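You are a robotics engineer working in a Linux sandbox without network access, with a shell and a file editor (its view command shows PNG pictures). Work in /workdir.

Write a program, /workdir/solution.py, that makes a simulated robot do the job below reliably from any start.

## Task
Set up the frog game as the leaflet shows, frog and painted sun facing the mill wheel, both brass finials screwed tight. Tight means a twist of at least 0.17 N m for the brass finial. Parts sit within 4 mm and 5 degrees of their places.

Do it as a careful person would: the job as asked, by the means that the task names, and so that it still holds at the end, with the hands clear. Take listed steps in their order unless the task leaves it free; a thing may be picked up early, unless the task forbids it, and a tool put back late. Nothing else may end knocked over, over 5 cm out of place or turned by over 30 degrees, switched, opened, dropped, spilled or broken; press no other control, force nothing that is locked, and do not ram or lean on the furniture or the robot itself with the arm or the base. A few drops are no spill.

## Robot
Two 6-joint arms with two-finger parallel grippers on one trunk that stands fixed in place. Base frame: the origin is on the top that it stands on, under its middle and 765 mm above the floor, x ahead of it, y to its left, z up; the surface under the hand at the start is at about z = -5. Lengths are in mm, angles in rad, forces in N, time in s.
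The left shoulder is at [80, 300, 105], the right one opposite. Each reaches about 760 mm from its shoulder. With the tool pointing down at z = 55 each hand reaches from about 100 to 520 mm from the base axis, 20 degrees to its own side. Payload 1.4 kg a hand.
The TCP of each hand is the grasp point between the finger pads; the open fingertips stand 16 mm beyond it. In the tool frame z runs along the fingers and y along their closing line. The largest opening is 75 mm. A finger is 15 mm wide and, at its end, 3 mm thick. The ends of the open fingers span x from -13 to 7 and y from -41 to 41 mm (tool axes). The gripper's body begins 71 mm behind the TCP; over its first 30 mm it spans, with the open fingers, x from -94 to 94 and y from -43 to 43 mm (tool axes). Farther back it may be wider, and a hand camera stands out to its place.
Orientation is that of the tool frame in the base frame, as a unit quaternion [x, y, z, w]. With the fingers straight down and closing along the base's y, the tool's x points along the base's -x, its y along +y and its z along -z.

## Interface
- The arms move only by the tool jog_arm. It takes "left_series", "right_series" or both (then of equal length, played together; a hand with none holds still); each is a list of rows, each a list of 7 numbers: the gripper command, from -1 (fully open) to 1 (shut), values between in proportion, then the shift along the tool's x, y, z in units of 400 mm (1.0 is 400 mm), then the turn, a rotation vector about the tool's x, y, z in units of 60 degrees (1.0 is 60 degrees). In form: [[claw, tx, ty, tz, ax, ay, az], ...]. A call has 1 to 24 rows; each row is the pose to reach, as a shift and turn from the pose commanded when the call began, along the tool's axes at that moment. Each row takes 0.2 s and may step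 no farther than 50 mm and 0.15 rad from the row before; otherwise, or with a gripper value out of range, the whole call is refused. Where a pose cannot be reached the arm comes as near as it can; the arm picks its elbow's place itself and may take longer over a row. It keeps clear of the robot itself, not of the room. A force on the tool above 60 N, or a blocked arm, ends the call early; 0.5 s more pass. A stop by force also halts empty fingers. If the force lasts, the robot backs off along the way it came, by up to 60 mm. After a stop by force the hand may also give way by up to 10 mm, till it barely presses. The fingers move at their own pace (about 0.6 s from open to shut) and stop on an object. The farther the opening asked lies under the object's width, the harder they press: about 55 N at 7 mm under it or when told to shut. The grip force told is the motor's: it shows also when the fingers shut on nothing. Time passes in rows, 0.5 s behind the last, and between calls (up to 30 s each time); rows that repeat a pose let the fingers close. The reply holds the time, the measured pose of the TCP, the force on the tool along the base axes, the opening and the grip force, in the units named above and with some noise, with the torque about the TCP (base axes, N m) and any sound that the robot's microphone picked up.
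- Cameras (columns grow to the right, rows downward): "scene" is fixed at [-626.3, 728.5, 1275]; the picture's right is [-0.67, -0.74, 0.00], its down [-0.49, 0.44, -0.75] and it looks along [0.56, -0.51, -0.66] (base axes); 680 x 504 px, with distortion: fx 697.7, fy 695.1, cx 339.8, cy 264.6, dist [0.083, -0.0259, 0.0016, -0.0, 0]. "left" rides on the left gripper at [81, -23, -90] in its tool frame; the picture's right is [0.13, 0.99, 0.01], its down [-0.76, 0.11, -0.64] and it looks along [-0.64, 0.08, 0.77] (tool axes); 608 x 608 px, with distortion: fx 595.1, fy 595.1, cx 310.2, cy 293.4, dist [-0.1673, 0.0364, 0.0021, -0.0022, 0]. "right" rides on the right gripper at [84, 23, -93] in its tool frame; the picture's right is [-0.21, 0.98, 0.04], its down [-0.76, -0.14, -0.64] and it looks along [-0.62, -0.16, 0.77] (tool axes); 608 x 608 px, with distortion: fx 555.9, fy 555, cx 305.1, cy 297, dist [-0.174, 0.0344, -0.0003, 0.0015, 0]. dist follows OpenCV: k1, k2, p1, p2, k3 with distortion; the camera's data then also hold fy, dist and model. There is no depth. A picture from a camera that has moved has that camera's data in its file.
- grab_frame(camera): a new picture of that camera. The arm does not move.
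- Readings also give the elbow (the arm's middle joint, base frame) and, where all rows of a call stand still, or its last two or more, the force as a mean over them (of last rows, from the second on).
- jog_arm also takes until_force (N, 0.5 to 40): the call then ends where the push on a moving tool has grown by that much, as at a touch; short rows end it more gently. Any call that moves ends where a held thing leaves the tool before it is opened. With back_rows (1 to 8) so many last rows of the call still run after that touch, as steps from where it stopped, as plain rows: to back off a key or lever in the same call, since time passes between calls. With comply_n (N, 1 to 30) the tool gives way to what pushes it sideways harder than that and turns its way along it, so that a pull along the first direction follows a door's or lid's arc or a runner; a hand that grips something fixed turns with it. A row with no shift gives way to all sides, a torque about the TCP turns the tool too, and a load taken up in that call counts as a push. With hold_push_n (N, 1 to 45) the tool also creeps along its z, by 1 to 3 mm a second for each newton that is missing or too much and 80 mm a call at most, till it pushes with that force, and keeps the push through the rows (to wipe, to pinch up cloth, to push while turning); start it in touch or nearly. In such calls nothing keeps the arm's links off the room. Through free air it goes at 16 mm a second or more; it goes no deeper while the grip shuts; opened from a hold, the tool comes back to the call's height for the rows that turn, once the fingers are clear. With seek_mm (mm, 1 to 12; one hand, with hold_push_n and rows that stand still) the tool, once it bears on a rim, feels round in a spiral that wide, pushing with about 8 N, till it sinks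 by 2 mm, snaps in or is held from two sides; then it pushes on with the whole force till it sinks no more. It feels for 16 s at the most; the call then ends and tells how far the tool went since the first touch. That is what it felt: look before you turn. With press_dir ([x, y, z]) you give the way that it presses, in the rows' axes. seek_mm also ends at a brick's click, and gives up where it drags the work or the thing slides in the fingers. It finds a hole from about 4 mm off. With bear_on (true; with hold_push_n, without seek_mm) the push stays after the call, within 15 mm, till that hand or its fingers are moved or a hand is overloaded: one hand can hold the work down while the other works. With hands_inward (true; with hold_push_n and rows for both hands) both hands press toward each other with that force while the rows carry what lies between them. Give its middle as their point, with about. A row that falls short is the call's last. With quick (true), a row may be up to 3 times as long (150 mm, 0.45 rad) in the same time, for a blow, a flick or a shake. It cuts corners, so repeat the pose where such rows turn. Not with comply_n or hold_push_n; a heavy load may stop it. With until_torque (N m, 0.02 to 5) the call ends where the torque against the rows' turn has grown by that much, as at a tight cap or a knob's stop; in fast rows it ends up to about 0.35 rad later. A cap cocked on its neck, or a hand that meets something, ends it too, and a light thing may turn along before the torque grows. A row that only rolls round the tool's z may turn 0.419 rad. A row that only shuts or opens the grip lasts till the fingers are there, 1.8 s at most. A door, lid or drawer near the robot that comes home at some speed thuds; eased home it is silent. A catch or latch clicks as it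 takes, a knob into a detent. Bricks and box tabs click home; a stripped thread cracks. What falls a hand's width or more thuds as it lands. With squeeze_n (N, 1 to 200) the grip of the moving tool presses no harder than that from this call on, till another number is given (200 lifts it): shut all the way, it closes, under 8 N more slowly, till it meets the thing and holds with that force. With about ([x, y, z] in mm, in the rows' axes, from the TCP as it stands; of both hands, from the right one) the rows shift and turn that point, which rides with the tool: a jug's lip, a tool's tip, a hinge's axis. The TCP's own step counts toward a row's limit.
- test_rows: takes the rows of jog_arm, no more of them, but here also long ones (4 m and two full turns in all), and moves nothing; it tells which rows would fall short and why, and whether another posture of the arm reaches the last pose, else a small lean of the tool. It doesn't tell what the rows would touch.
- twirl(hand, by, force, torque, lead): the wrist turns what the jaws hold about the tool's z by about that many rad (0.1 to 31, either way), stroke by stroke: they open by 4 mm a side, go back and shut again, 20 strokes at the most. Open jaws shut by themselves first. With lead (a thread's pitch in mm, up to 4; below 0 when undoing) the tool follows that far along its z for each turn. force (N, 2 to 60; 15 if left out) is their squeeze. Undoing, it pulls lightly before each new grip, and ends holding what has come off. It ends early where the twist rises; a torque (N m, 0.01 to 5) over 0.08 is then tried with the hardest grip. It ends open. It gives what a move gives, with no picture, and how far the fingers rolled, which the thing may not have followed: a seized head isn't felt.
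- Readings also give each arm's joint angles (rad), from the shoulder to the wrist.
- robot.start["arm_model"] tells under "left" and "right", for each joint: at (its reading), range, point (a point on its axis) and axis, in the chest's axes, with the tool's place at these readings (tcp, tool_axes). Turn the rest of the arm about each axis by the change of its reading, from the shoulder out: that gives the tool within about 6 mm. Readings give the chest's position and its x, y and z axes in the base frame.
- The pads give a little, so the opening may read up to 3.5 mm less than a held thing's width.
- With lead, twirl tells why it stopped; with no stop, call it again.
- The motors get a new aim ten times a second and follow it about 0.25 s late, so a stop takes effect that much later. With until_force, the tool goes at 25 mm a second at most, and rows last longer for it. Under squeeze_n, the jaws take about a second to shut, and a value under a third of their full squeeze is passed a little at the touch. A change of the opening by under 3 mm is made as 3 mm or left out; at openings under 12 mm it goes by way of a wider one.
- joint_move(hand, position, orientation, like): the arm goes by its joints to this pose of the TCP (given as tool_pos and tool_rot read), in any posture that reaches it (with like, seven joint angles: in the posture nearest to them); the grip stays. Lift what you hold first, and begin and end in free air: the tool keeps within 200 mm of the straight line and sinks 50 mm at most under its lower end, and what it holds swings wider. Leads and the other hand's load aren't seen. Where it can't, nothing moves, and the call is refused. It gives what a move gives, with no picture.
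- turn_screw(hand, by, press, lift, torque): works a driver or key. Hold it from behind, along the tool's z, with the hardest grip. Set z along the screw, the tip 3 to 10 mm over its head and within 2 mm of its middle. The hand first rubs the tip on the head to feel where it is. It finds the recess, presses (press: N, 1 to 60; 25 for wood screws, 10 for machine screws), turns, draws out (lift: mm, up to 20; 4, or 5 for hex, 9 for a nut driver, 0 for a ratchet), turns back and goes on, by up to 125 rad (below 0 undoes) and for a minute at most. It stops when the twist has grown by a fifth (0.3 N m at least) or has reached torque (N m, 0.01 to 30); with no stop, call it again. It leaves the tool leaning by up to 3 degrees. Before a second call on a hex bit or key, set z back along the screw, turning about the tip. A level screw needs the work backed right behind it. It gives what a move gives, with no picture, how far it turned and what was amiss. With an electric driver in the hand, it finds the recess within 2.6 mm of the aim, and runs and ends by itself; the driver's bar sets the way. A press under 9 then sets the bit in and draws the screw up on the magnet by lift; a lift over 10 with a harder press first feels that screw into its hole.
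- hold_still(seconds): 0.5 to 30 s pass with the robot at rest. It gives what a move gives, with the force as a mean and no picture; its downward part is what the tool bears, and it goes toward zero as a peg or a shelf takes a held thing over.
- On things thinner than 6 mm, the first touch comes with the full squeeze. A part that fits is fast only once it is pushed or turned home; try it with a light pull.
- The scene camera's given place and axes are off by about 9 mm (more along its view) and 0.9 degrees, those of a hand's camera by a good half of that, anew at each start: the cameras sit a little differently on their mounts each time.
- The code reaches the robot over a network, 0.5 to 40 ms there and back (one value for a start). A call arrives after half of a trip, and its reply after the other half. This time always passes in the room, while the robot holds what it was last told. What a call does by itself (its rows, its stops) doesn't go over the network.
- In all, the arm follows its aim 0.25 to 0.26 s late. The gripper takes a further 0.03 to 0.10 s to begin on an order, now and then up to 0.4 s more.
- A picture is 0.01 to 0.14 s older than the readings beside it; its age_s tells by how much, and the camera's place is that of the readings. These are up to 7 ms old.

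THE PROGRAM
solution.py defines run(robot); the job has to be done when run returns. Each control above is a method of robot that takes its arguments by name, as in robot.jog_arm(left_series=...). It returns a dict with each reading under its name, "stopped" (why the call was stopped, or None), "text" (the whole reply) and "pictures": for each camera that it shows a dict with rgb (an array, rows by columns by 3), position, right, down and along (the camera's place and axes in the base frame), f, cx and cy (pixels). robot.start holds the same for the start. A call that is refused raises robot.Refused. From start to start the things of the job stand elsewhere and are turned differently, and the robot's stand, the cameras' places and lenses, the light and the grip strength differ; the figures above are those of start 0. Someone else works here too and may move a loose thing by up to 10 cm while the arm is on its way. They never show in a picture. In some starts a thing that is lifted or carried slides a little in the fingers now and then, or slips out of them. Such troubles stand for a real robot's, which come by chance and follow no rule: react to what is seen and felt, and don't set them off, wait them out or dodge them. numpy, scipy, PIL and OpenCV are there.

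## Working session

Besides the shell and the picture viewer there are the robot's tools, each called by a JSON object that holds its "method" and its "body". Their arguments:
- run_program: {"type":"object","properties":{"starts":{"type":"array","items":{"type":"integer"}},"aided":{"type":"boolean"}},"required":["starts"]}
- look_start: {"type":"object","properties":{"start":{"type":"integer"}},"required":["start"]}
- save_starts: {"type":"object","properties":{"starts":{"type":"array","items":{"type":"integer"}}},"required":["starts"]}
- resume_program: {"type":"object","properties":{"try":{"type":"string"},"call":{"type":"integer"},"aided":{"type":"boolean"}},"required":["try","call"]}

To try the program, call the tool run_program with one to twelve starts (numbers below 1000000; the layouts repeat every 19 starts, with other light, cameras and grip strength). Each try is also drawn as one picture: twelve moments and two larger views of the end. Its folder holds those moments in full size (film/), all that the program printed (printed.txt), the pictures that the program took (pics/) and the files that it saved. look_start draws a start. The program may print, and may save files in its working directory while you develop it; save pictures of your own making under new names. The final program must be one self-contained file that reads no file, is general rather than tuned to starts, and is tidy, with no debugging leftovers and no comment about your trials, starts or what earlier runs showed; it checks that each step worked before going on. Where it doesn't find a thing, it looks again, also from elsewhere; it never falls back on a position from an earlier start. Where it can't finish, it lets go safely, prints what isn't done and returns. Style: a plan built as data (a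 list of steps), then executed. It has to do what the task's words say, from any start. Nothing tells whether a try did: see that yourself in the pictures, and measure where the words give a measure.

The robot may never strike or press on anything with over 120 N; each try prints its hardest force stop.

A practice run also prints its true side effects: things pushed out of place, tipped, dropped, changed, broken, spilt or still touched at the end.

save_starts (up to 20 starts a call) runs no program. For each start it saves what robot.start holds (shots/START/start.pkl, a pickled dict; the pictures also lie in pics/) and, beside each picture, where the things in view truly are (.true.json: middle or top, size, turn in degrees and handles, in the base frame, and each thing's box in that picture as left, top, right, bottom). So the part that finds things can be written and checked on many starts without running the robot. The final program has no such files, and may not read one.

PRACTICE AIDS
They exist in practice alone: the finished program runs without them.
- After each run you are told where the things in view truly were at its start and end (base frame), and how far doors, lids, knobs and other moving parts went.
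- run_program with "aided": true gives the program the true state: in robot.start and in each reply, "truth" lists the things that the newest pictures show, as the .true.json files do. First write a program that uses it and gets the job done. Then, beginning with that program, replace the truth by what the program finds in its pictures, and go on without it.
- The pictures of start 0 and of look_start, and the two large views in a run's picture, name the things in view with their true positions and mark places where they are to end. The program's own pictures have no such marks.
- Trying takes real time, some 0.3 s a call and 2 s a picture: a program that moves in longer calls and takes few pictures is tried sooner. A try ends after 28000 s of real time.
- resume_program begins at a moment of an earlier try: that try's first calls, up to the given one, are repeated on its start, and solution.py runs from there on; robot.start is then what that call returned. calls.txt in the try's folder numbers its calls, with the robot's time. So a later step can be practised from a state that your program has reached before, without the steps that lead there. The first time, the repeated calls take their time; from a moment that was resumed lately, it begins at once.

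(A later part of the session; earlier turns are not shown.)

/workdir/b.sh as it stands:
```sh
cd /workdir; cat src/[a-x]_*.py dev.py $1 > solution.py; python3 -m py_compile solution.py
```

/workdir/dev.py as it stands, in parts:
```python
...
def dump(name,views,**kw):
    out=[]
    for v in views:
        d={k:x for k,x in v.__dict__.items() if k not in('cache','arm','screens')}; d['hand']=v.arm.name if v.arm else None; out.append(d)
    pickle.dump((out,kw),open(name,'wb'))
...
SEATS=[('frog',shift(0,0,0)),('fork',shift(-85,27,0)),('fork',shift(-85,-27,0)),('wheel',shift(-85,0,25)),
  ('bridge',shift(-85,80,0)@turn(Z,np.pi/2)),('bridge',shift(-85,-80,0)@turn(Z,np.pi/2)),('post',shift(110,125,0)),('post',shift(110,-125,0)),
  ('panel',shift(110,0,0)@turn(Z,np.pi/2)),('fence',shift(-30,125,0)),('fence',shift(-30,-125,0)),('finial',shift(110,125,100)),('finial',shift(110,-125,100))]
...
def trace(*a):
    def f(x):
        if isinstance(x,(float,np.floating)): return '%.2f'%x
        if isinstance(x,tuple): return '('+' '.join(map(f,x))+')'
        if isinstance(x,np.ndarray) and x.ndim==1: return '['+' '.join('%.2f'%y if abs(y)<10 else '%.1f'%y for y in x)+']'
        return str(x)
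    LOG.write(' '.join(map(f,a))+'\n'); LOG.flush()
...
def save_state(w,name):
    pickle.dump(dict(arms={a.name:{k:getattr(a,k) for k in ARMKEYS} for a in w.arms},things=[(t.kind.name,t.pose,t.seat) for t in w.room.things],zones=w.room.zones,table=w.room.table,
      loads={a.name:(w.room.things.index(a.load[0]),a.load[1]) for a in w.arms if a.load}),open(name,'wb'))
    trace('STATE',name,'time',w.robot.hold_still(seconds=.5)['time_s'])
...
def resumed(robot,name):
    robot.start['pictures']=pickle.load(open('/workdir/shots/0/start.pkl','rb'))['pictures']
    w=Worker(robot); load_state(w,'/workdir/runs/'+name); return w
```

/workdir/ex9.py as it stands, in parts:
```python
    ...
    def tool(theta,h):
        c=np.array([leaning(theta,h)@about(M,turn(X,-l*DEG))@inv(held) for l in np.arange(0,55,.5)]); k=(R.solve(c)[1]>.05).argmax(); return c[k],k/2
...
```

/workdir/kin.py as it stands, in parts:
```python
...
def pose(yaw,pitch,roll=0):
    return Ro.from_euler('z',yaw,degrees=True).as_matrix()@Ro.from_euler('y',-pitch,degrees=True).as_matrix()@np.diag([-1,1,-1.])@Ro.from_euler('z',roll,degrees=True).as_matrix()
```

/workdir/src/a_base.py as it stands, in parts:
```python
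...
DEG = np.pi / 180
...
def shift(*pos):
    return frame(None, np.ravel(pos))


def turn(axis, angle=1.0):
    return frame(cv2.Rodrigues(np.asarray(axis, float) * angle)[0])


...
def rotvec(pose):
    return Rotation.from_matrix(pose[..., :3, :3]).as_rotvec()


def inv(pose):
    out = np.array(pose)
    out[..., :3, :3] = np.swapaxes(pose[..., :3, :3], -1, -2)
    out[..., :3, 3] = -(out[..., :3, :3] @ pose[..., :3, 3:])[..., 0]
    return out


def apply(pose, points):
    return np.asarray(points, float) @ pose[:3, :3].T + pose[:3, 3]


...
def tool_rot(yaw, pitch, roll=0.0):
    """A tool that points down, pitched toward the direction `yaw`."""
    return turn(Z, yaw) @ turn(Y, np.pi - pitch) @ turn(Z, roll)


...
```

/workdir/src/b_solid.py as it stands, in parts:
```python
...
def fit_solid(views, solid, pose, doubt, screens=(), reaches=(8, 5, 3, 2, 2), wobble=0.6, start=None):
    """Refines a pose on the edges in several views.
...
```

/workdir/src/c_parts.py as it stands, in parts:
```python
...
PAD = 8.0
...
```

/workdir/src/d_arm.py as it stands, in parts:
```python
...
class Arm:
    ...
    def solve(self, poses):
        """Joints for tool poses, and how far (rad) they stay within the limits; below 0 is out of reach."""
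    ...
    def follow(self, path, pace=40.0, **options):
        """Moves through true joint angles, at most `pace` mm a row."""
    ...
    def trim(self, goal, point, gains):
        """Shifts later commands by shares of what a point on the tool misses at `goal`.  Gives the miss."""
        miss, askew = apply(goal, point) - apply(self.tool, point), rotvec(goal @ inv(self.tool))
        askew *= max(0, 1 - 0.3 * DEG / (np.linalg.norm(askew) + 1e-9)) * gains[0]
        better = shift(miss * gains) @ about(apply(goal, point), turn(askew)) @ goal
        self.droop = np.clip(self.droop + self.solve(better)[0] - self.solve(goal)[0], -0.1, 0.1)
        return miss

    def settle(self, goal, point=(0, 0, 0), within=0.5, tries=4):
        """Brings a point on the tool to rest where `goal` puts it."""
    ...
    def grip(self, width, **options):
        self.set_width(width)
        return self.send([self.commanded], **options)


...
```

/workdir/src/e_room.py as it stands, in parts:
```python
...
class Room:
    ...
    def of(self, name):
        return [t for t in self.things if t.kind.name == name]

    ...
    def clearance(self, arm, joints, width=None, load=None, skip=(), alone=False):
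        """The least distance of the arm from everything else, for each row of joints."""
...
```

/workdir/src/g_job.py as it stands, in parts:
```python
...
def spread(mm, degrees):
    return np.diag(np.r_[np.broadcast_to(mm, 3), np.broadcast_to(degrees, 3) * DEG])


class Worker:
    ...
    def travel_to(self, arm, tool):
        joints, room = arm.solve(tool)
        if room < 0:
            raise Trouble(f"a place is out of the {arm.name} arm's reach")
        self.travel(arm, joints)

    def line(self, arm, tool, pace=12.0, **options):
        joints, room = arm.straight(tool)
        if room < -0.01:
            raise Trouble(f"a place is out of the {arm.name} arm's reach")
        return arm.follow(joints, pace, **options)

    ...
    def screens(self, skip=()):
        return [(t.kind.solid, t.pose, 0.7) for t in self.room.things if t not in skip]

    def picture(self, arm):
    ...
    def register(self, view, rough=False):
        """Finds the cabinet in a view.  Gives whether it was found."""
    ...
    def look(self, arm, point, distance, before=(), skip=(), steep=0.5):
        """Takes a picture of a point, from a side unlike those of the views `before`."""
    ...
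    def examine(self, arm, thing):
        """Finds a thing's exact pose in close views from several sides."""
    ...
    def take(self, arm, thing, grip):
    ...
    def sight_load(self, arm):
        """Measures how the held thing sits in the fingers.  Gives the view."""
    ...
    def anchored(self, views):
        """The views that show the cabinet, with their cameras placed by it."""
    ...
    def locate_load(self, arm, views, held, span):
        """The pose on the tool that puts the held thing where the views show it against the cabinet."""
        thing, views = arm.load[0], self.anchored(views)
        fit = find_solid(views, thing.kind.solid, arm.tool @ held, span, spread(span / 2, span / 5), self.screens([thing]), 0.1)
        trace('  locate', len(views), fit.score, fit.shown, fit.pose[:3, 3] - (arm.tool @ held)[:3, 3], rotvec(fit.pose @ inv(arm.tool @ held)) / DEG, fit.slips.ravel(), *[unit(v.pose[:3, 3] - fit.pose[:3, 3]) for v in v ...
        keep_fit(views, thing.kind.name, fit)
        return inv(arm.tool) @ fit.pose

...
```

{"method": "resume_program", "body": {"try": "021_start0", "call": 328}}

```text
start 0: the program ran to its end; ended at 543 s after 35 calls; force stops 0; side effects: sp back is still touched; picture: runs/022_start0/film.png
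truly, at the start (base frame, mm): frog game cabinet middle [431.0, -191.0, 26.0], turned -88.0 degrees; grooved post middle [227.0, -6.0, 73.0], turned 91.0 degrees; side fence middle [289.0, 118.0, 59.0], turned -86.0 degrees; mill fork middle [364.0, -384.0, 30.0], turned -88.0 degrees; arched bridge middle [198.0, -594.0, 10.0], turned -136.0 degrees; grooved post middle [367.0, 3.0, 73.0], turned 94.0 degrees; side fence middle [293.0, 58.0, 59.0], turned -86.0 degrees; mill fork middle [358.0, -420.0, 29.0], turned 8.0 degrees; arched bridge middle [337.0, -570.0, 12.0], turned 53.0 degrees; sun panel middle [295.0, 172.0, 70.0], turned -171.0 degrees; mill wheel middle [502.0, -530.0, 20.0], turned -81.0 degrees; brass frog middle [258.0, -418.0, 38.0], turned 92.0 degrees; brass finial middle [513.0, -435.0, 20.0], turned 106.0 degrees; brass finial middle [231.0, -364.0, 20.0], turned 125.0 degrees; unsealed sauce bottle middle [527.0, 358.0, 102.0], turned 55.0 degrees; frog board middle [357.0, -474.0, 11.0], turned -88.0 degrees
truly, at the end (base frame, mm): frog game cabinet middle [431.0, -191.0, 26.0], turned -88.0 degrees; grooved post middle [534.0, -62.0, 98.0], turned 2.0 degrees; side fence middle [303.0, 149.0, 59.0], turned -108.0 degrees; mill fork middle [364.0, -384.0, 30.0], turned -88.0 degrees; arched bridge middle [198.0, -594.0, 10.0], turned -136.0 degrees; grooved post middle [545.0, -312.0, 98.0], turned 92.0 degrees; side fence middle [284.0, 92.0, 59.0], turned -108.0 degrees; mill fork middle [358.0, -420.0, 29.0], turned 8.0 degrees; arched bridge middle [337.0, -570.0, 12.0], turned 53.0 degrees; sun panel middle [539.0, -186.0, 120.0], turned -88.0 degrees; brass frog middle [258.0, -418.0, 38.0], turned 92.0 degrees; brass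 finial middle [513.0, -435.0, 20.0], turned 106.0 degrees; brass finial middle [231.0, -364.0, 20.0], turned 125.0 degrees; frog game leaflet middle [664.0, -382.0, 128.0], turned -88.0 degrees; fence board middle [294.0, 120.0, 14.0], turned -108.0 degrees; bread roll middle [644.0, 115.0, 26.0]
truly, parts that move: capper bell slides from 0 (shut) to 20 (open) mm: -0 at the start, -0 to -0 on the way, -0 at the end
olution.py", line 1581, in run
    try: main(robot)
         ~~~~^^^^^^^
  File "solution.py", line 1605, in main
    w.let_go(R,14); see('end',0,0,r); th.pose=seat; th.seat=SEATS[8][1]; w.travel_to(L,shift(150,470,260)@tool_rot(1.1,.7)); save_state(w,'s4.pkl')
    ~~~~~~~~^^^^^^
  File "solution.py", line 1430, in let_go
    self.line(arm, arm.tool @ shift(0, 0, -APPROACH))
    ~~~~~~~~~^^^^^^^^^^^^^^^^^^^^^^^^^^^^^^^^^^^^^^^^
  File "solution.py", line 1254, in line
    raise Trouble(f"a place is out of the {arm.name} arm's reach")
<run_path>.Trouble: a place is out of the right arm's reach
```

```bash
cd /workdir; grep -v register runs/022_start0/log.txt | cut -c1-220; tail -1 runs/022_start0/calls.txt
```

```text
103 [-0.66 0.93 100.4]
99 [-0.58 -0.13 96.0]
95 [-0.77 0.17 94.5]
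92 [-0.10 0.48 93.9]
down 24.00 95 | 0.91 [0.89 0.57 94.4] [-23.9 0.02 -0.14] w 5.50 54.60 tcp [-4.87 0.52 120.3] [-2.50 0.60 -1.40] [] None
shaken 24.00 95 | 0.90 [0.84 -0.32 94.3] [-23.8 0.01 -0.04] w 5.50 55.40 tcp [-4.80 0.27 121.3] [6.70 -0.50 5.30] [] None
eased 24.00 95 | 0.91 [0.80 -0.36 94.3] [-23.8 0.01 -0.07] w 5.80 8.30 tcp [-4.77 0.30 121.1] [0.20 0.80 0.20] [] None
lean6 16.00 93 | 0.89 [0.14 -2.97 93.8] [-19.7 0.04 -0.02] w 6.10 6.00 tcp [-4.45 0.45 121.1] [-2.90 0.70 -3.30] [] None
lean16 8.00 90 | 0.87 [0.68 -2.84 92.7] [-13.8 -0.04 0.08] w 8.10 8.00 tcp [-4.17 1.10 120.7] [-6.30 -0.50 -2.40] [] None
lean23 2.00 84 | 0.92 [1.22 -2.53 90.0] [-8.00 -0.12 0.08] w 10.70 8.30 tcp [-3.75 1.55 120.3] [0.10 -0.50 3.50] [] None
lean23 0.00 70 | 0.76 [1.43 -1.20 76.6] [-5.63 0.40 0.43] w 12.50 6.80 tcp [-3.39 -2.96 120.9] [-3.00 0.10 -0.10] [] None
lean18 0.00 40 | 0.87 [-0.34 -0.81 33.5] [-0.16 0.86 0.09] w 11.30 2.30 tcp [-4.88 2.89 122.9] [-13.1 0.80 -7.90] [] None
lean14 0.00 10 | 0.71 [1.26 -0.64 0.06] [-0.26 -0.18 0.06] w 0.00 24.00 tcp [-4.66 -0.85 148.7] [3.10 -0.20 1.00] [] stopped in row 5 (right hand): the held thing left the tool; the commanded pose is now the measured one
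lean12 0.00 -3 | 0.72 [1.43 1.81 0.16] [-0.92 -0.24 -0.20] w 0.00 23.90 tcp [-4.20 -7.59 126.9] [-0.50 0.90 0.00] [] None
Traceback (most recent call last):
  File "solution.py", line 1581, in run
    try: main(robot)
         ~~~~^^^^^^^
  File "solution.py", line 1605, in main
    w.let_go(R,14); see('end',0,0,r); th.pose=seat; th.seat=SEATS[8][1]; w.travel_to(L,shift(150,470,260)@tool_rot(1.1,.7)); save_state(w,'s4.pkl')
    ~~~~~~~~^^^^^^
  File "solution.py", line 1430, in let_go
    self.line(arm, arm.tool @ shift(0, 0, -APPROACH))
    ~~~~~~~~~^^^^^^^^^^^^^^^^^^^^^^^^^^^^^^^^^^^^^^^^
  File "solution.py", line 1254, in line
    raise Trouble(f"a place is out of the {arm.name} arm's reach")
<run_path>.Trouble: a place is out of the right arm's reach

363 542.6 s jog_arm
```

```bash
cd /workdir; cat > ex10.py <<'E'
def main(robot):
    w=resumed(robot,'017_start0/s1.pkl'); R,L=w.arms; cab=w.cabinet.pose; room=w.room
    th=min(room.of('finial'),key=lambda t:t.pose[0,3]); K=th.kind; goal=cab@SEATS[11][1]
    w.examine(R,th)
    az=lambda p:np.arctan2(*(p[:2,3]-R.base[:2])[::-1])
    G=lambda yaw:shift(0,0,20)@tool_rot(yaw,45*DEG)@shift(0,0,-PAD)
    th.pose=shift(th.pose[:3,3]); goal=shift(goal[:3,3])
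    K.grips[0]=G(az(th.pose)); trace(room.clearance(R,R.solve(th.pose@K.grips[0])[0],37,skip=[th]),R.solve(th.pose@K.grips[0]@shift(0,0,-36)))
    if R.solve(th.pose@K.grips[0]@shift(0,0,-36))[1]<0:
        th=max(room.of('finial'),key=lambda t:t.pose[0,3]); w.examine(R,th); th.pose=shift(th.pose[:3,3]); K.grips[0]=G(az(th.pose)); trace(room.clearance(R,R.solve(th.pose@K.grips[0])[0],37,skip=[th]))
    a0=az(th.pose); w.take(R,th,0)
    ys=np.arange(-90,91,2)*DEG+az(goal); ok=R.solve(np.array([shift(0,0,9)@goal@G(y) for y in ys]))[1]>.08; lo,hi=ys[ok][[0,-1]]; trace('range',(lo-az(goal))/DEG,(hi-az(goal))/DEG)
    P=goal@turn(Z,hi-a0); w.travel_to(R,shift(0,0,22)@P@inv(R.load[1])); views=[w.sight_load(R)]; views=views*w.register(views[0])
    for k in range(2): views.append(w.look(L,apply(goal,[-20,-10,-40]),260,views,[w.cabinet,*room.of('post')],.25))
    held=w.locate_load(R,views,R.load[1],6)
    for k in range(4):
        R.settle(shift(0,0,15)@P@inv(held),held[:3,3],.7,3); held=w.locate_load(R,[w.picture(R),w.picture(L)],held,1.)
        off=inv(goal)@R.tool@held; trace('hover',off[:3,3],off[:2,2]/DEG)
        if np.hypot(*off[:2,3])<.6: break
    def see(tag,r):
        V=w.anchored([w.picture(L)]); w.picture(R)
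        f=max((fit_solid(V,K.solid,goal@shift(0,0,h),spread((.5,.5,2),(2,2,.1)),w.screens([th]),wobble=.1) for h in (0,3,6,9)),key=lambda f:f.score); o=inv(goal)@f.pose
        trace(tag,f.score,o[:3,3],o[:2,2]/DEG,'pad',apply(inv(goal)@R.tool,PAD*Z),'lag',rotvec(R.commanded@inv(R.read))/DEG,'w',R.width,r['right_gripper_force'],R.torque,[l for l in r['text'].split('\n') if 'sound' in l or 'hear' in l],r['stopped'])
        return o[2,3]
    for h in (12,10,7,4):
        r=w.line(R,shift(0,0,h)@P@inv(held),2); R.trim(shift(0,0,h)@P@inv(held),held[:3,3],np.full(3,.5*(h>9))); trace(h,(inv(goal)@R.tool@held)[:3,3])
    h=see('on',r); save_state(w,'s5.pkl'); pickle.dump((held,P,lo,hi,R.droop),open('s5b.pkl','wb'))
    T=lambda h,a:shift(0,0,h)@P@turn(Z,a)@inv(held); A=np.linspace(0,lo-hi,40)
    for stroke in range(16):
        R.grip(0,squeeze_n=8)
        r=R.follow(R.solve([T(h-3,a) for a in A])[0],30.); see('turned',r)
        R.grip(34); r=R.follow(R.solve([T(h-.5,a) for a in A[::-1]])[0],44.); h=see(' back',r)
    save_state(w,'s6.pkl')
E
sh b.sh ex10.py
```

```text
(no output)
```

{"method": "resume_program", "body": {"try": "017_start0", "call": 290}}

```text
start 0: the program ran to its end; ended at 465 s after 12 calls; force stops 0; side effects: none; picture: runs/023_start0/film.png
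truly, at the start (base frame, mm): frog game cabinet middle [431.0, -191.0, 26.0], turned -88.0 degrees; grooved post middle [227.0, -6.0, 73.0], turned 91.0 degrees; side fence middle [289.0, 118.0, 59.0], turned -86.0 degrees; mill fork middle [364.0, -384.0, 30.0], turned -88.0 degrees; arched bridge middle [198.0, -594.0, 10.0], turned -136.0 degrees; grooved post middle [367.0, 3.0, 73.0], turned 94.0 degrees; side fence middle [293.0, 58.0, 59.0], turned -86.0 degrees; mill fork middle [358.0, -420.0, 29.0], turned 8.0 degrees; arched bridge middle [337.0, -570.0, 12.0], turned 53.0 degrees; sun panel middle [295.0, 172.0, 70.0], turned -171.0 degrees; mill wheel middle [502.0, -530.0, 20.0], turned -81.0 degrees; brass frog middle [258.0, -418.0, 38.0], turned 92.0 degrees; brass finial middle [513.0, -435.0, 20.0], turned 106.0 degrees; brass finial middle [231.0, -364.0, 20.0], turned 125.0 degrees; unsealed sauce bottle middle [527.0, 358.0, 102.0], turned 55.0 degrees; frog board middle [357.0, -474.0, 11.0], turned -88.0 degrees
truly, at the end (base frame, mm): frog game cabinet middle [431.0, -191.0, 26.0], turned -88.0 degrees; grooved post middle [536.0, -62.0, 97.0], turned 3.0 degrees; side fence middle [289.0, 118.0, 59.0], turned -86.0 degrees; mill fork middle [364.0, -384.0, 30.0], turned -88.0 degrees; grooved post middle [546.0, -311.0, 97.0], turned 92.0 degrees; side fence middle [293.0, 58.0, 59.0], turned -86.0 degrees; mill fork middle [358.0, -420.0, 29.0], turned 8.0 degrees; arched bridge middle [337.0, -570.0, 12.0], turned 53.0 degrees; sun panel middle [295.0, 172.0, 70.0], turned -171.0 degrees; mill wheel middle [502.0, -530.0, 20.0], turned -81.0 degrees; brass frog middle [258.0, -418.0, 38.0], turned 92.0 degrees; brass finial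 middle [513.0, -435.0, 20.0], turned 106.0 degrees; brass finial middle [231.0, -364.0, 20.0], turned 125.0 degrees; frog board middle [357.0, -474.0, 11.0], turned -88.0 degrees; capper bell middle [347.0, 496.0, 260.0], slid to -0.0 (shut 0.0, open 20.0); crown capper middle [347.0, 511.0, 180.0], turned 2.0 degrees
truly, parts that move: capper bell slides from 0 (shut) to 20 (open) mm: -0 at the start, -0 to -0 on the way, -0 at the end
y", line 1581, in run
    try: main(robot)
         ~~~~^^^^^^^
  File "solution.py", line 1597, in main
    a0=az(th.pose); w.take(R,th,0)
                    ~~~~~~^^^^^^^^
  File "solution.py", line 1377, in take
    self.travel_to(arm, thing.pose @ tool @ shift(0, 0, -APPROACH))
    ~~~~~~~~~~~~~~^^^^^^^^^^^^^^^^^^^^^^^^^^^^^^^^^^^^^^^^^^^^^^^^^
  File "solution.py", line 1249, in travel_to
    self.travel(arm, joints)
    ~~~~~~~~~~~^^^^^^^^^^^^^
  File "solution.py", line 1243, in travel
    raise Trouble(f"the {arm.name} arm finds no way")
<run_path>.Trouble: the right arm finds no way
```

```bash
cd /workdir; grep -vE "register|settle" runs/023_start0/log.txt | cut -c1-200; tail -1 runs/023_start0/calls.txt
```

```text
examine finial 0.58 494.36 (4.99 0.00) [-0.77 0.54 -0.69 0.35 0.38 -0.14]
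[-30.4] ([-0.39 -1.26 2.78 0.84 -0.00 -0.00] 0.27)
travel cut short right time_s: 463.9
left_tool_pos: [201.1, 295.0, 277.4]
left_tool_rot: [0.074, 0.917, -0.025, 0.391]
left_wrist_force: [-1.1, 1.1, 0.8]
left_ft_torque: [0.01, 0.0, 0.0]
left_width: 75.1
left_gripper_force: 0.0
left_joint angles: [-0.131, -0.796, 0.0, 1.772, 1.381, 1.375, -0.209]
left_elbow: [-107.1, 278.0, 290.2]
right_tool_pos: [256.6, -398.0, 123.6]
right_tool_rot: [0.021, 0.882, -0.199, 0.426]
right_wrist_force: [0.8, 0.9, 1.5]
right_ft_torque: [-0.03, -0.03, -0.02]
right_width: 37.1
right_gripper_force: 0.1
right_joint angles: [-0.293, -1.007, 0.0, 2.635, 0.541, 1.71, -0.319]
right_elbow: [-134.0, -241.1, 246.0]
right hand out of reach, approached as far as the arm can: row 6 (row 6: the arm would meet the robot's body; short by 7.0 mm and 0.035 rad)
right joints allow a turn about the tool's z of: [0.0, -1.92]
chest position: [0.0, 0.1, 105.0]
chest axes: [[1.0, 0.0, 0.0], [0.0, 1.0, 0.0], [0.0, 0.0, 1.0]]
travel cut short right time_s: 464.6
left_tool_pos: [201.1, 295.0, 277.4]
left_tool_rot: [0.074, 0.917, -0.025, 0.391]
left_wrist_force: [0.5, 0.2, 1.9]
left_ft_torque: [0.0, 0.04, -0.03]
left_width: 75.1
left_gripper_force: 0.2
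left_joint angles: [-0.131, -0.796, 0.0, 1.772, 1.381, 1.375, -0.209]
left_elbow: [-107.1, 278.0, 290.2]
right_tool_pos: [256.6, -398.0, 123.7]
right_tool_rot: [0.021, 0.882, -0.199, 0.426]
right_wrist_force: [1.4, 1.0, 0.9]
right_ft_torque: [-0.04, 0.0, 0.01]
right_width: 37.1
right_gripper_force: 0.1
right_joint angles: [-0.293, -1.007, 0.0, 2.635, 0.541, 1.71, -0.321]
right_elbow: [-134.0, -241.1, 246.0]
right hand out of reach, approached as far as the arm can: row 1 (row 1: the arm would meet the robot's body; short by 16.0 mm and 0.07 rad)
right joints allow a turn about the tool's z of: [0.0, -1.92]
chest position: [0.0, 0.1, 105.0]
chest axes: [[1.0, 0.0, 0.0], [0.0, 1.0, 0.0], [0.0, 0.0, 1.0]]
travel cut short right time_s: 465.4
left_tool_pos: [201.1, 295.0, 277.4]
left_tool_rot: [0.074, 0.917, -0.025, 0.391]
left_wrist_force: [-0.1, 0.7, 1.1]
left_ft_torque: [-0.01, 0.0, -0.04]
left_width: 75.1
left_gripper_force: 0.1
left_joint angles: [-0.131, -0.796, 0.0, 1.772, 1.381, 1.375, -0.209]
left_elbow: [-107.1, 278.0, 290.2]
right_tool_pos: [256.6, -398.0, 123.7]
right_tool_rot: [0.021, 0.882, -0.199, 0.426]
right_wrist_force: [1.8, 1.3, -0.3]
right_ft_torque: [-0.05, 0.02, 0.0]
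right_width: 37.1
right_gripper_force: 0.2
right_joint angles: [-0.293, -1.007, 0.0, 2.635, 0.541, 1.71, -0.321]
right_elbow: [-134.0, -241.1, 246.0]
right hand out of reach, approached as far as the arm can: row 1 (row 1: the arm would meet the robot's body; short by 17.0 mm and 0.07 rad)
right joints allow a turn about the tool's z of: [0.0, -1.92]
chest position: [0.0, 0.1, 105.0]
chest axes: [[1.0, 0.0, 0.0], [0.0, 1.0, 0.0], [0.0, 0.0, 1.0]]
Traceback (most recent call last):
  File "solution.py", line 1581, in run
    try: main(robot)
         ~~~~^^^^^^^
  File "solution.py", line 1597, in main
    a0=az(th.pose); w.take(R,th,0)
                    ~~~~~~^^^^^^^^
  File "solution.py", line 1377, in take
    self.travel_to(arm, thing.pose @ tool @ shift(0, 0, -APPROACH))
    ~~~~~~~~~~~~~~^^^^^^^^^^^^^^^^^^^^^^^^^^^^^^^^^^^^^^^^^^^^^^^^^
  File "solution.py", line 1249, in travel_to
    self.travel(arm, joints)
    ~~~~~~~~~~~^^^^^^^^^^^^^
  File "solution.py", line 1243, in travel
    raise Trouble(f"the {arm.name} arm finds no way")
<run_path>.Trouble: the right arm finds no way

302 465.4 s jog_arm
```

```bash
cd /workdir; ls; wc -l src/*.py dev.py ex*.py; df -h . | tail -1; ls runs | tail -20
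```

```text
__pycache__
b.sh
ba.pkl
ba.py
cabfit.py
cam.py
crops.py
dev.py
ex1.py
ex10.py
ex2.py
ex3.py
ex4.py
ex5.py
ex6.py
ex7.py
ex8.py
ex9.py
exhead.py
fitall.py
frogpose.pkl
kcal.py
kcal2.py
kcal3.py
kin.py
lib.py
mfit.py
mont.py
pics
runs
shots
solution.py
src
start0
t1.py
t10.py
t11.py
t2.py
t3.py
t4.py
t5.py
t6.py
t7.py
t8.py
t9.py
tab.py
tr.py
v
vw.py
   100 src/a_base.py
   242 src/b_cam.py
   186 src/b_solid.py
   174 src/c_parts.py
   274 src/d_arm.py
   233 src/e_room.py
   290 src/g_job.py
    87 dev.py
    45 ex1.py
    33 ex10.py
    29 ex2.py
    35 ex3.py
    31 ex4.py
    17 ex5.py
    11 ex6.py
    18 ex7.py
    28 ex8.py
    19 ex9.py
    63 exhead.py
  1915 total
/dev/vda        252G  2.0G   80G   3% /
007_start17
008_start0
008_start15
008_start7
009_start2
010_start0
010_start8
011_start5
012_start5
013_start5
014_start0
015_start0
016_start0
017_start0
018_start0
019_start0
020_start0
021_start0
022_start0
023_start0
```

```bash
cd /workdir; cat src/a_base.py src/b_cam.py
```

```text
"""Sets up the frog game in the leaflet's order.

Lengths are in mm, angles in rad, poses are 4 x 4 matrices.  The cabinet's frame has its
origin in the middle of the green top, x away from the robot and z up.
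"""
import copy
import functools
import itertools
from dataclasses import dataclass, field

import cv2
import numpy as np
from scipy.optimize import least_squares
from scipy.sparse.csgraph import dijkstra
from scipy.spatial import ConvexHull
from scipy.spatial.distance import cdist
from scipy.spatial.transform import Rotation

X, Y, Z = np.eye(3)
DEG = np.pi / 180


class Trouble(Exception):
    """A step could not be done as planned."""


# ---------------------------------------------------------------- poses

def frame(rot=None, pos=(0, 0, 0)):
    pose = np.eye(4)
    if rot is not None:
        pose[:3, :3] = rot
    pose[:3, 3] = pos
    return pose


def shift(*pos):
    return frame(None, np.ravel(pos))


def turn(axis, angle=1.0):
    return frame(cv2.Rodrigues(np.asarray(axis, float) * angle)[0])


def twist(v):
    """The pose of a shift v[:3] and a rotation vector v[3:]."""
    return frame(cv2.Rodrigues(np.array(v[3:6], float))[0], v[:3])


def rotvec(pose):
    return Rotation.from_matrix(pose[..., :3, :3]).as_rotvec()


def inv(pose):
    out = np.array(pose)
    out[..., :3, :3] = np.swapaxes(pose[..., :3, :3], -1, -2)
    out[..., :3, 3] = -(out[..., :3, :3] @ pose[..., :3, 3:])[..., 0]
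    return out


def apply(pose, points):
    return np.asarray(points, float) @ pose[:3, :3].T + pose[:3, 3]


def about(point, pose):
    """The motion `pose`, carried out about `point`."""
    return shift(point) @ pose @ shift(-np.asarray(point))


def unit(v):
    return v / (np.linalg.norm(v, axis=-1, keepdims=True) + 1e-12)


def gap(a, b):
    """Distance and angle between two poses."""
    return np.linalg.norm(a[:3, 3] - b[:3, 3]), np.linalg.norm(rotvec(inv(a) @ b))


def between(a, b, u):
    return frame((a @ turn(rotvec(inv(a) @ b), u))[:3, :3], a[:3, 3] + u * (b[:3, 3] - a[:3, 3]))


def heading(pose):
    return np.arctan2(pose[1, 0], pose[0, 0])


def tool_rot(yaw, pitch, roll=0.0):
    """A tool that points down, pitched toward the direction `yaw`."""
    return turn(Z, yaw) @ turn(Y, np.pi - pitch) @ turn(Z, roll)


def spins(axis, angles):
    """Rotations about the axis 0, 1 or 2 for a whole array of angles."""
    out = np.tile(np.eye(4), np.shape(angles) + (1, 1))
    i, j = (axis + 1) % 3, (axis + 2) % 3
    out[..., i, i] = out[..., j, j] = np.cos(angles)
    out[..., j, i] = np.sin(angles)
    out[..., i, j] = -np.sin(angles)
    return out


# ---------------------------------------------------------------- pictures

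SLANTS, MAP_BORDER = 12, 60


class View:
    """One picture with its lens and the best known pose of its camera."""

    def __init__(self, picture, arm=None):
        self.rgb = np.asarray(picture["rgb"])
        self.size = np.array(self.rgb.shape[1::-1])
        self.focal = np.array([picture["f"], picture.get("fy", picture["f"])])
        self.centre = np.array([picture["cx"], picture["cy"]])
        self.dist = np.array(picture.get("dist", np.zeros(5)), float)
        axes = np.array([picture["right"], picture["down"], picture["along"]]).T
        self.told = frame(Rotation.from_matrix(axes).as_matrix(), picture["position"])
        self.pose = self.told
        self.arm = arm
        self.joints = self.lash = None
        self.width = 75.0
        self.on_cabinet = None
        self.screens = []
        self.cache = {}

    @property
    def image(self):
        if "image" not in self.cache:
            self.cache["image"] = cv2.GaussianBlur(self.rgb.astype(np.float32) / 255, (0, 0), 0.8)
        return self.cache["image"]

    @property
    def tones(self):
        """Brightness and two hues, on scales on which light and shade count little."""
        if "tones" not in self.cache:
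            mix = np.array([[0.33, 0.33, 0.33], [0.7, -0.7, 0], [0.35, 0.35, -0.7]], np.float32)
            self.cache["tones"] = np.log(self.image + 0.12) @ mix.T
        return self.cache["tones"]

    @property
    def grain(self):
        """The slope of the tones that noise alone gives."""
        if "grain" not in self.cache:
            steps = np.linalg.norm(self.tones[::4, 2:] - self.tones[::4, :-2], axis=2) / 2
            self.cache["grain"] = 0.004 + float(np.median(steps))
        return self.cache["grain"]

    def edge_maps(self, scale=1):
        """For each of several directions, where the picture shows an edge across it; padded by MAP_BORDER."""
        if scale not in self.cache:
            du, dv = (cv2.Sobel(self.tones, cv2.CV_32F, *order, scale=1 / 8) for order in ((1, 0), (0, 1)))
            uu, uv, vv = (du * du).sum(2), (du * dv).sum(2), (dv * dv).sum(2)
            slopes = [np.sqrt(np.abs(c * c * uu + 2 * c * s * uv + s * s * vv))
                      for c, s in np.float32([(np.cos(a), np.sin(a)) for a in np.arange(SLANTS) * np.pi / SLANTS])]
            maps = []
            for across, along in zip(slopes, np.roll(slopes, SLANTS // 2, 0)):
                crest = (across / (cv2.dilate(across, np.ones((3, 3))) + 1e-6)) ** 3
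                edge = np.clip((across - 1.5 * along - self.grain) / (2.5 * self.grain), 0, 1) * crest
                edge = cv2.GaussianBlur(cv2.dilate(edge, np.ones((2 * scale - 1,) * 2)), (0, 0), 0.6 * scale)
                maps.append(np.pad(edge[::scale, ::scale], MAP_BORDER))
            self.cache[scale] = np.array(maps)
        return self.cache[scale]

    def match(self, uv, normal, weight, span, scale=1):
        """How much of an outline lies on edges, for all its shifts by up to `span` steps of `scale` pixels."""
        windows = np.lib.stride_tricks.sliding_window_view(self.edge_maps(scale), (2 * span + 1,) * 2, (1, 2))
        slant = np.rint(np.arctan2(normal[:, 1], normal[:, 0]) * SLANTS / np.pi).astype(int) % SLANTS
        u, v = np.clip(np.rint(uv / scale).astype(int) + MAP_BORDER - span, 0, np.array(windows.shape[2:0:-1]) - 1).T
        return np.tensordot(weight.astype(np.float32), windows[slant, v, u], 1)

    def pixels(self, local):
        """Pixels of points given in the camera's frame."""
        depth = np.maximum(local[..., 2], 1e-3)
        x, y = local[..., 0] / depth, local[..., 1] / depth
        k1, k2, p1, p2, k3 = self.dist
        r = np.minimum(x * x + y * y, 1.2)
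        g = 1 + r * (k1 + r * (k2 + r * k3))
        x, y = np.clip(x, -30, 30), np.clip(y, -30, 30)
        bent = np.stack([x * g + 2 * p1 * x * y + p2 * (r + 2 * x * x),
                         y * g + p1 * (r + 2 * y * y) + 2 * p2 * x * y], -1)
        return bent * self.focal + self.centre

    def project(self, points):
        return self.pixels(apply(inv(self.pose), points))

    def inside(self, uv, border=3):
        return (uv > border).all(-1) & (uv < self.size - 1 - border).all(-1)

    def rays(self, uv):
        lens = np.array([[self.focal[0], 0, self.centre[0]], [0, self.focal[1], self.centre[1]], [0, 0, 1]])
        flat = cv2.undistortPointsIter(np.array(uv, float).reshape(-1, 1, 2), lens, self.dist,
                                       None, None, (3, 30, 1e-8)).reshape(-1, 2)
        return np.c_[flat, np.ones(len(flat))] @ self.pose[:3, :3].T

    def on_level(self, uv, z):
        rays = self.rays(uv)
        return self.pose[:3, 3] + rays * ((z - self.pose[2, 3]) / np.minimum(rays[:, 2], -1e-3))[:, None]


def sample(image, uv, border=cv2.BORDER_REPLICATE):
    flat = uv.reshape(-1, uv.shape[-2], 2).astype(np.float32)
    out = cv2.remap(image, flat[..., 0], flat[..., 1], cv2.INTER_LINEAR, borderMode=border)
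    return out.reshape(uv.shape[:-1] + image.shape[2:])


def pixel_normals(view, local, along, outward):
    """Pixels of edge points, and the edges' normals in the picture, turned toward `outward`."""
    uv = view.pixels(local)
    step = view.pixels(local + 0.1 * along) - uv
    normal = unit(np.c_[step[:, 1], -step[:, 0]])
    side = ((view.pixels(local + 0.1 * outward) - uv) * normal).sum(1)
    return uv, normal * np.where(side < 0, -1, 1)[:, None]


def pose_jacobian(view, local, normal):
    """How far the pixels move along `normal` with a small twist in the camera's frame."""
    uv = view.pixels(local)
    grad = np.stack([((view.pixels(local + 0.01 * e) - uv) * normal).sum(1) for e in np.eye(3)], 1) / 0.01
    return np.c_[grad, np.cross(local, grad)]


def peak(strength, offsets, weight):
    """The strongest weighted peak of each row: its offset, to a fraction of a pixel, and height."""
    inner = strength[:, 1:-1]
    tops = (inner >= strength[:, :-2]) & (inner >= strength[:, 2:])
    i = (inner * tops * weight[..., 1:-1]).argmax(1) + 1
    rows = np.arange(len(i))
    a, b, c = strength[rows, i - 1], strength[rows, i], strength[rows, i + 1]
    fine = np.clip(0.5 * (a - c) / (a - 2 * b + c - 1e-9), -1, 1) * (offsets[1] - offsets[0])
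    return offsets[i] + fine, b * tops[rows, i - 1], i


# ---------------------------------------------------------------- the cabinet

CABINET_HALF = (127.0, 142.0)
CABINET_HEIGHT = 62.0
RINGS = [(-85, -80), (-85, 0), (-85, 80), (-10, -80), (-10, 80), (65, -80), (65, 0), (65, 80)]


def cabinet_edges():
    """Points on the edges of the top, their outward normals and their kind."""
    rows = []

    def circle(x, y, r, z, count, kind):
        for a in np.arange(count) * 2 * np.pi / count:
            rows.append((x + r * np.cos(a), y + r * np.sin(a), z, np.cos(a), np.sin(a), 0, kind))

    def oblong(x, y, a, b, count, kind):
        for side, u in itertools.product((-1, 1), (np.arange(count) + 0.5) / count * 1.6 - 0.8):
            rows.append((x + u * a, y + side * b, 0, 0, side, 0, kind))
            rows.append((x + side * a, y + u * b, 0, side, 0, 0, kind))

    for x, y in RINGS:
        circle(x, y, 19.3, 0, 28, 1)
        circle(x, y, 16.7, 0.35, 28, 2)
    oblong(0, 0, 12.05, 8.1, 7, 0)
    for side in (-1, 1):
        oblong(-85, 27 * side, 5.1, 4.1, 4, 0)
        oblong(-30, 125 * side, 15.85, 3.35, 6, 0)
        oblong(110, 125 * side, 8.05, 8.05, 6, 0)
        for y in (56, 104):
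            circle(-85, y * side, 3.2, 0, 10, 0)
    oblong(0, 0, *CABINET_HALF, 40, 3)
    rows = np.array(rows, float)
    return rows[:, :3], rows[:, 3:6], rows[:, 6].astype(int)


CABINET_EDGES = cabinet_edges()


def fit_cabinet(view, seen, reaches, doubt=(30.0, 0.1), bare=True):
    """Refines `seen`, the cabinet's pose in the camera's frame, on the `bare` edges of its top.

    The camera may be off by `doubt` (mm, rad).  Gives the pose, the count of edge points
    that agree and the count in view.
    """
    points, outward, kind = CABINET_EDGES
    prior, first, off = np.diag(np.repeat(doubt, 3) ** -2.0), seen, np.zeros(6)
    for reach in reaches:
        local = apply(seen, points)
        uv, normal = pixel_normals(view, local, np.cross(Z, outward) @ seen[:3, :3].T, outward @ seen[:3, :3].T)
        shown = view.inside(uv) & (local[:, 2] > 30) & bare
        offsets = np.arange(-reach - 1, reach + 1.01, 0.5)
        line = sample(view.image, uv[:, None] + offsets[None, :, None] * normal[:, None])
        step, level = line[:, 2:] - line[:, :-2], line[:, 1:-1].mean(2) + 0.15
        strength = np.choose(kind[:, None], [step[..., 1], 0.6 * step[..., 1] - step[..., 0], step[..., 0],
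                                             np.linalg.norm(step, axis=2)]).clip(0)
        found, height, i = peak(strength, offsets[1:-1], np.exp(-0.8 * (offsets[1:-1] / reach) ** 2))
        trust = np.clip(height / level[np.arange(len(i)), i] / 0.08, 0, 1) ** 2 * shown
        target = uv + found[:, None] * normal
        for _ in range(3):
            local = apply(seen, points)
            miss = ((view.pixels(local) - target) * normal).sum(1) * shown
            jac = pose_jacobian(view, local, normal) * shown[:, None]
            weight = trust / (1 + (4 * miss / reach) ** 2) * 2 / reach
            off = off - np.linalg.solve((jac.T * weight) @ jac + prior, (jac.T * weight) @ miss + prior @ off)
            seen = twist(off) @ first
    return seen, (trust * (np.abs(miss) < 0.9)).sum(), shown.sum()


def green_patch(view, level):
    """The middle of the green patch that is most like the cabinet's top, or None."""
    grid = np.stack(np.meshgrid(np.arange(100, 700, 4.0), np.arange(-600, 300, 4.0), [level]), -1)[:, :, 0]
    r, g, b = np.moveaxis(sample(view.image, view.project(grid), cv2.BORDER_CONSTANT), -1, 0)
    green = np.clip((g - np.maximum(r, b)) / (g + 0.05) / 0.06, 0, 1)
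    share = cv2.GaussianBlur(cv2.blur(green, (64, 71), borderType=cv2.BORDER_CONSTANT), (0, 0), 3)
    return grid.reshape(-1, 3)[share.argmax()] if share.max() > 0.1 else None


def guess_cabinet(view, seen, span=230):
    """Poses of the cabinet that fit the dark score holes, given only a rough pose `seen`."""
    ticks = np.arange(-span, span, 1.0)
    local = apply(seen, np.stack([*np.meshgrid(ticks, ticks), np.zeros((len(ticks),) * 2)], -1))
    uv = view.pixels(local)
    uv[local[..., 2] < 40] = -9
    flat = np.log(sample(view.image[..., 1], uv, cv2.BORDER_CONSTANT) + 0.06)
    soft = cv2.GaussianBlur(flat, (0, 0), 3)
    around = np.sort([np.roll(soft, (int(25 * np.sin(a)), int(25 * np.cos(a))), (0, 1))
                      for a in np.arange(12) * np.pi / 6], 0)
    dark = around[2] - cv2.GaussianBlur(flat, (0, 0), 5)
    spots = np.argwhere((dark == cv2.dilate(dark, np.ones((31, 31)))) & (dark > 0.2))
    spots = spots[np.argsort(-dark[tuple(spots.T)])[:12]]
    holes = spots[:, 1] - span + 1j * (spots[:, 0] - span)
    model = np.array([x + 1j * y for x, y in RINGS])
    matches = set()
    for (i, j), (a, b) in itertools.product(itertools.combinations(range(len(holes)), 2),
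                                            itertools.permutations(range(len(model)), 2)):
        ratio = (holes[i] - holes[j]) / (model[a] - model[b])
        if abs(np.log(ratio)) < 0.4:
            apart = np.abs((ratio * (model - model[a]) + holes[i])[:, None] - holes)
            matches.add(tuple((m, apart[m].argmin()) for m in range(len(model)) if apart[m].min() < 18))
    guesses = []
    for match in sorted(matches, key=lambda m: (-len(m), m))[:8]:
        points = np.array([(*RINGS[m], 0) for m, _ in match])
        target = np.array([uv[tuple(spots[h])] for _, h in match])

        def misses(v):
            return np.r_[(view.pixels(apply(seen @ twist(v), points)) - target).ravel() / 2, v[:3] / 60, v[3:] / 0.1]

        guesses.append(seen @ twist(least_squares(misses, np.zeros(6)).x))
    return guesses
```

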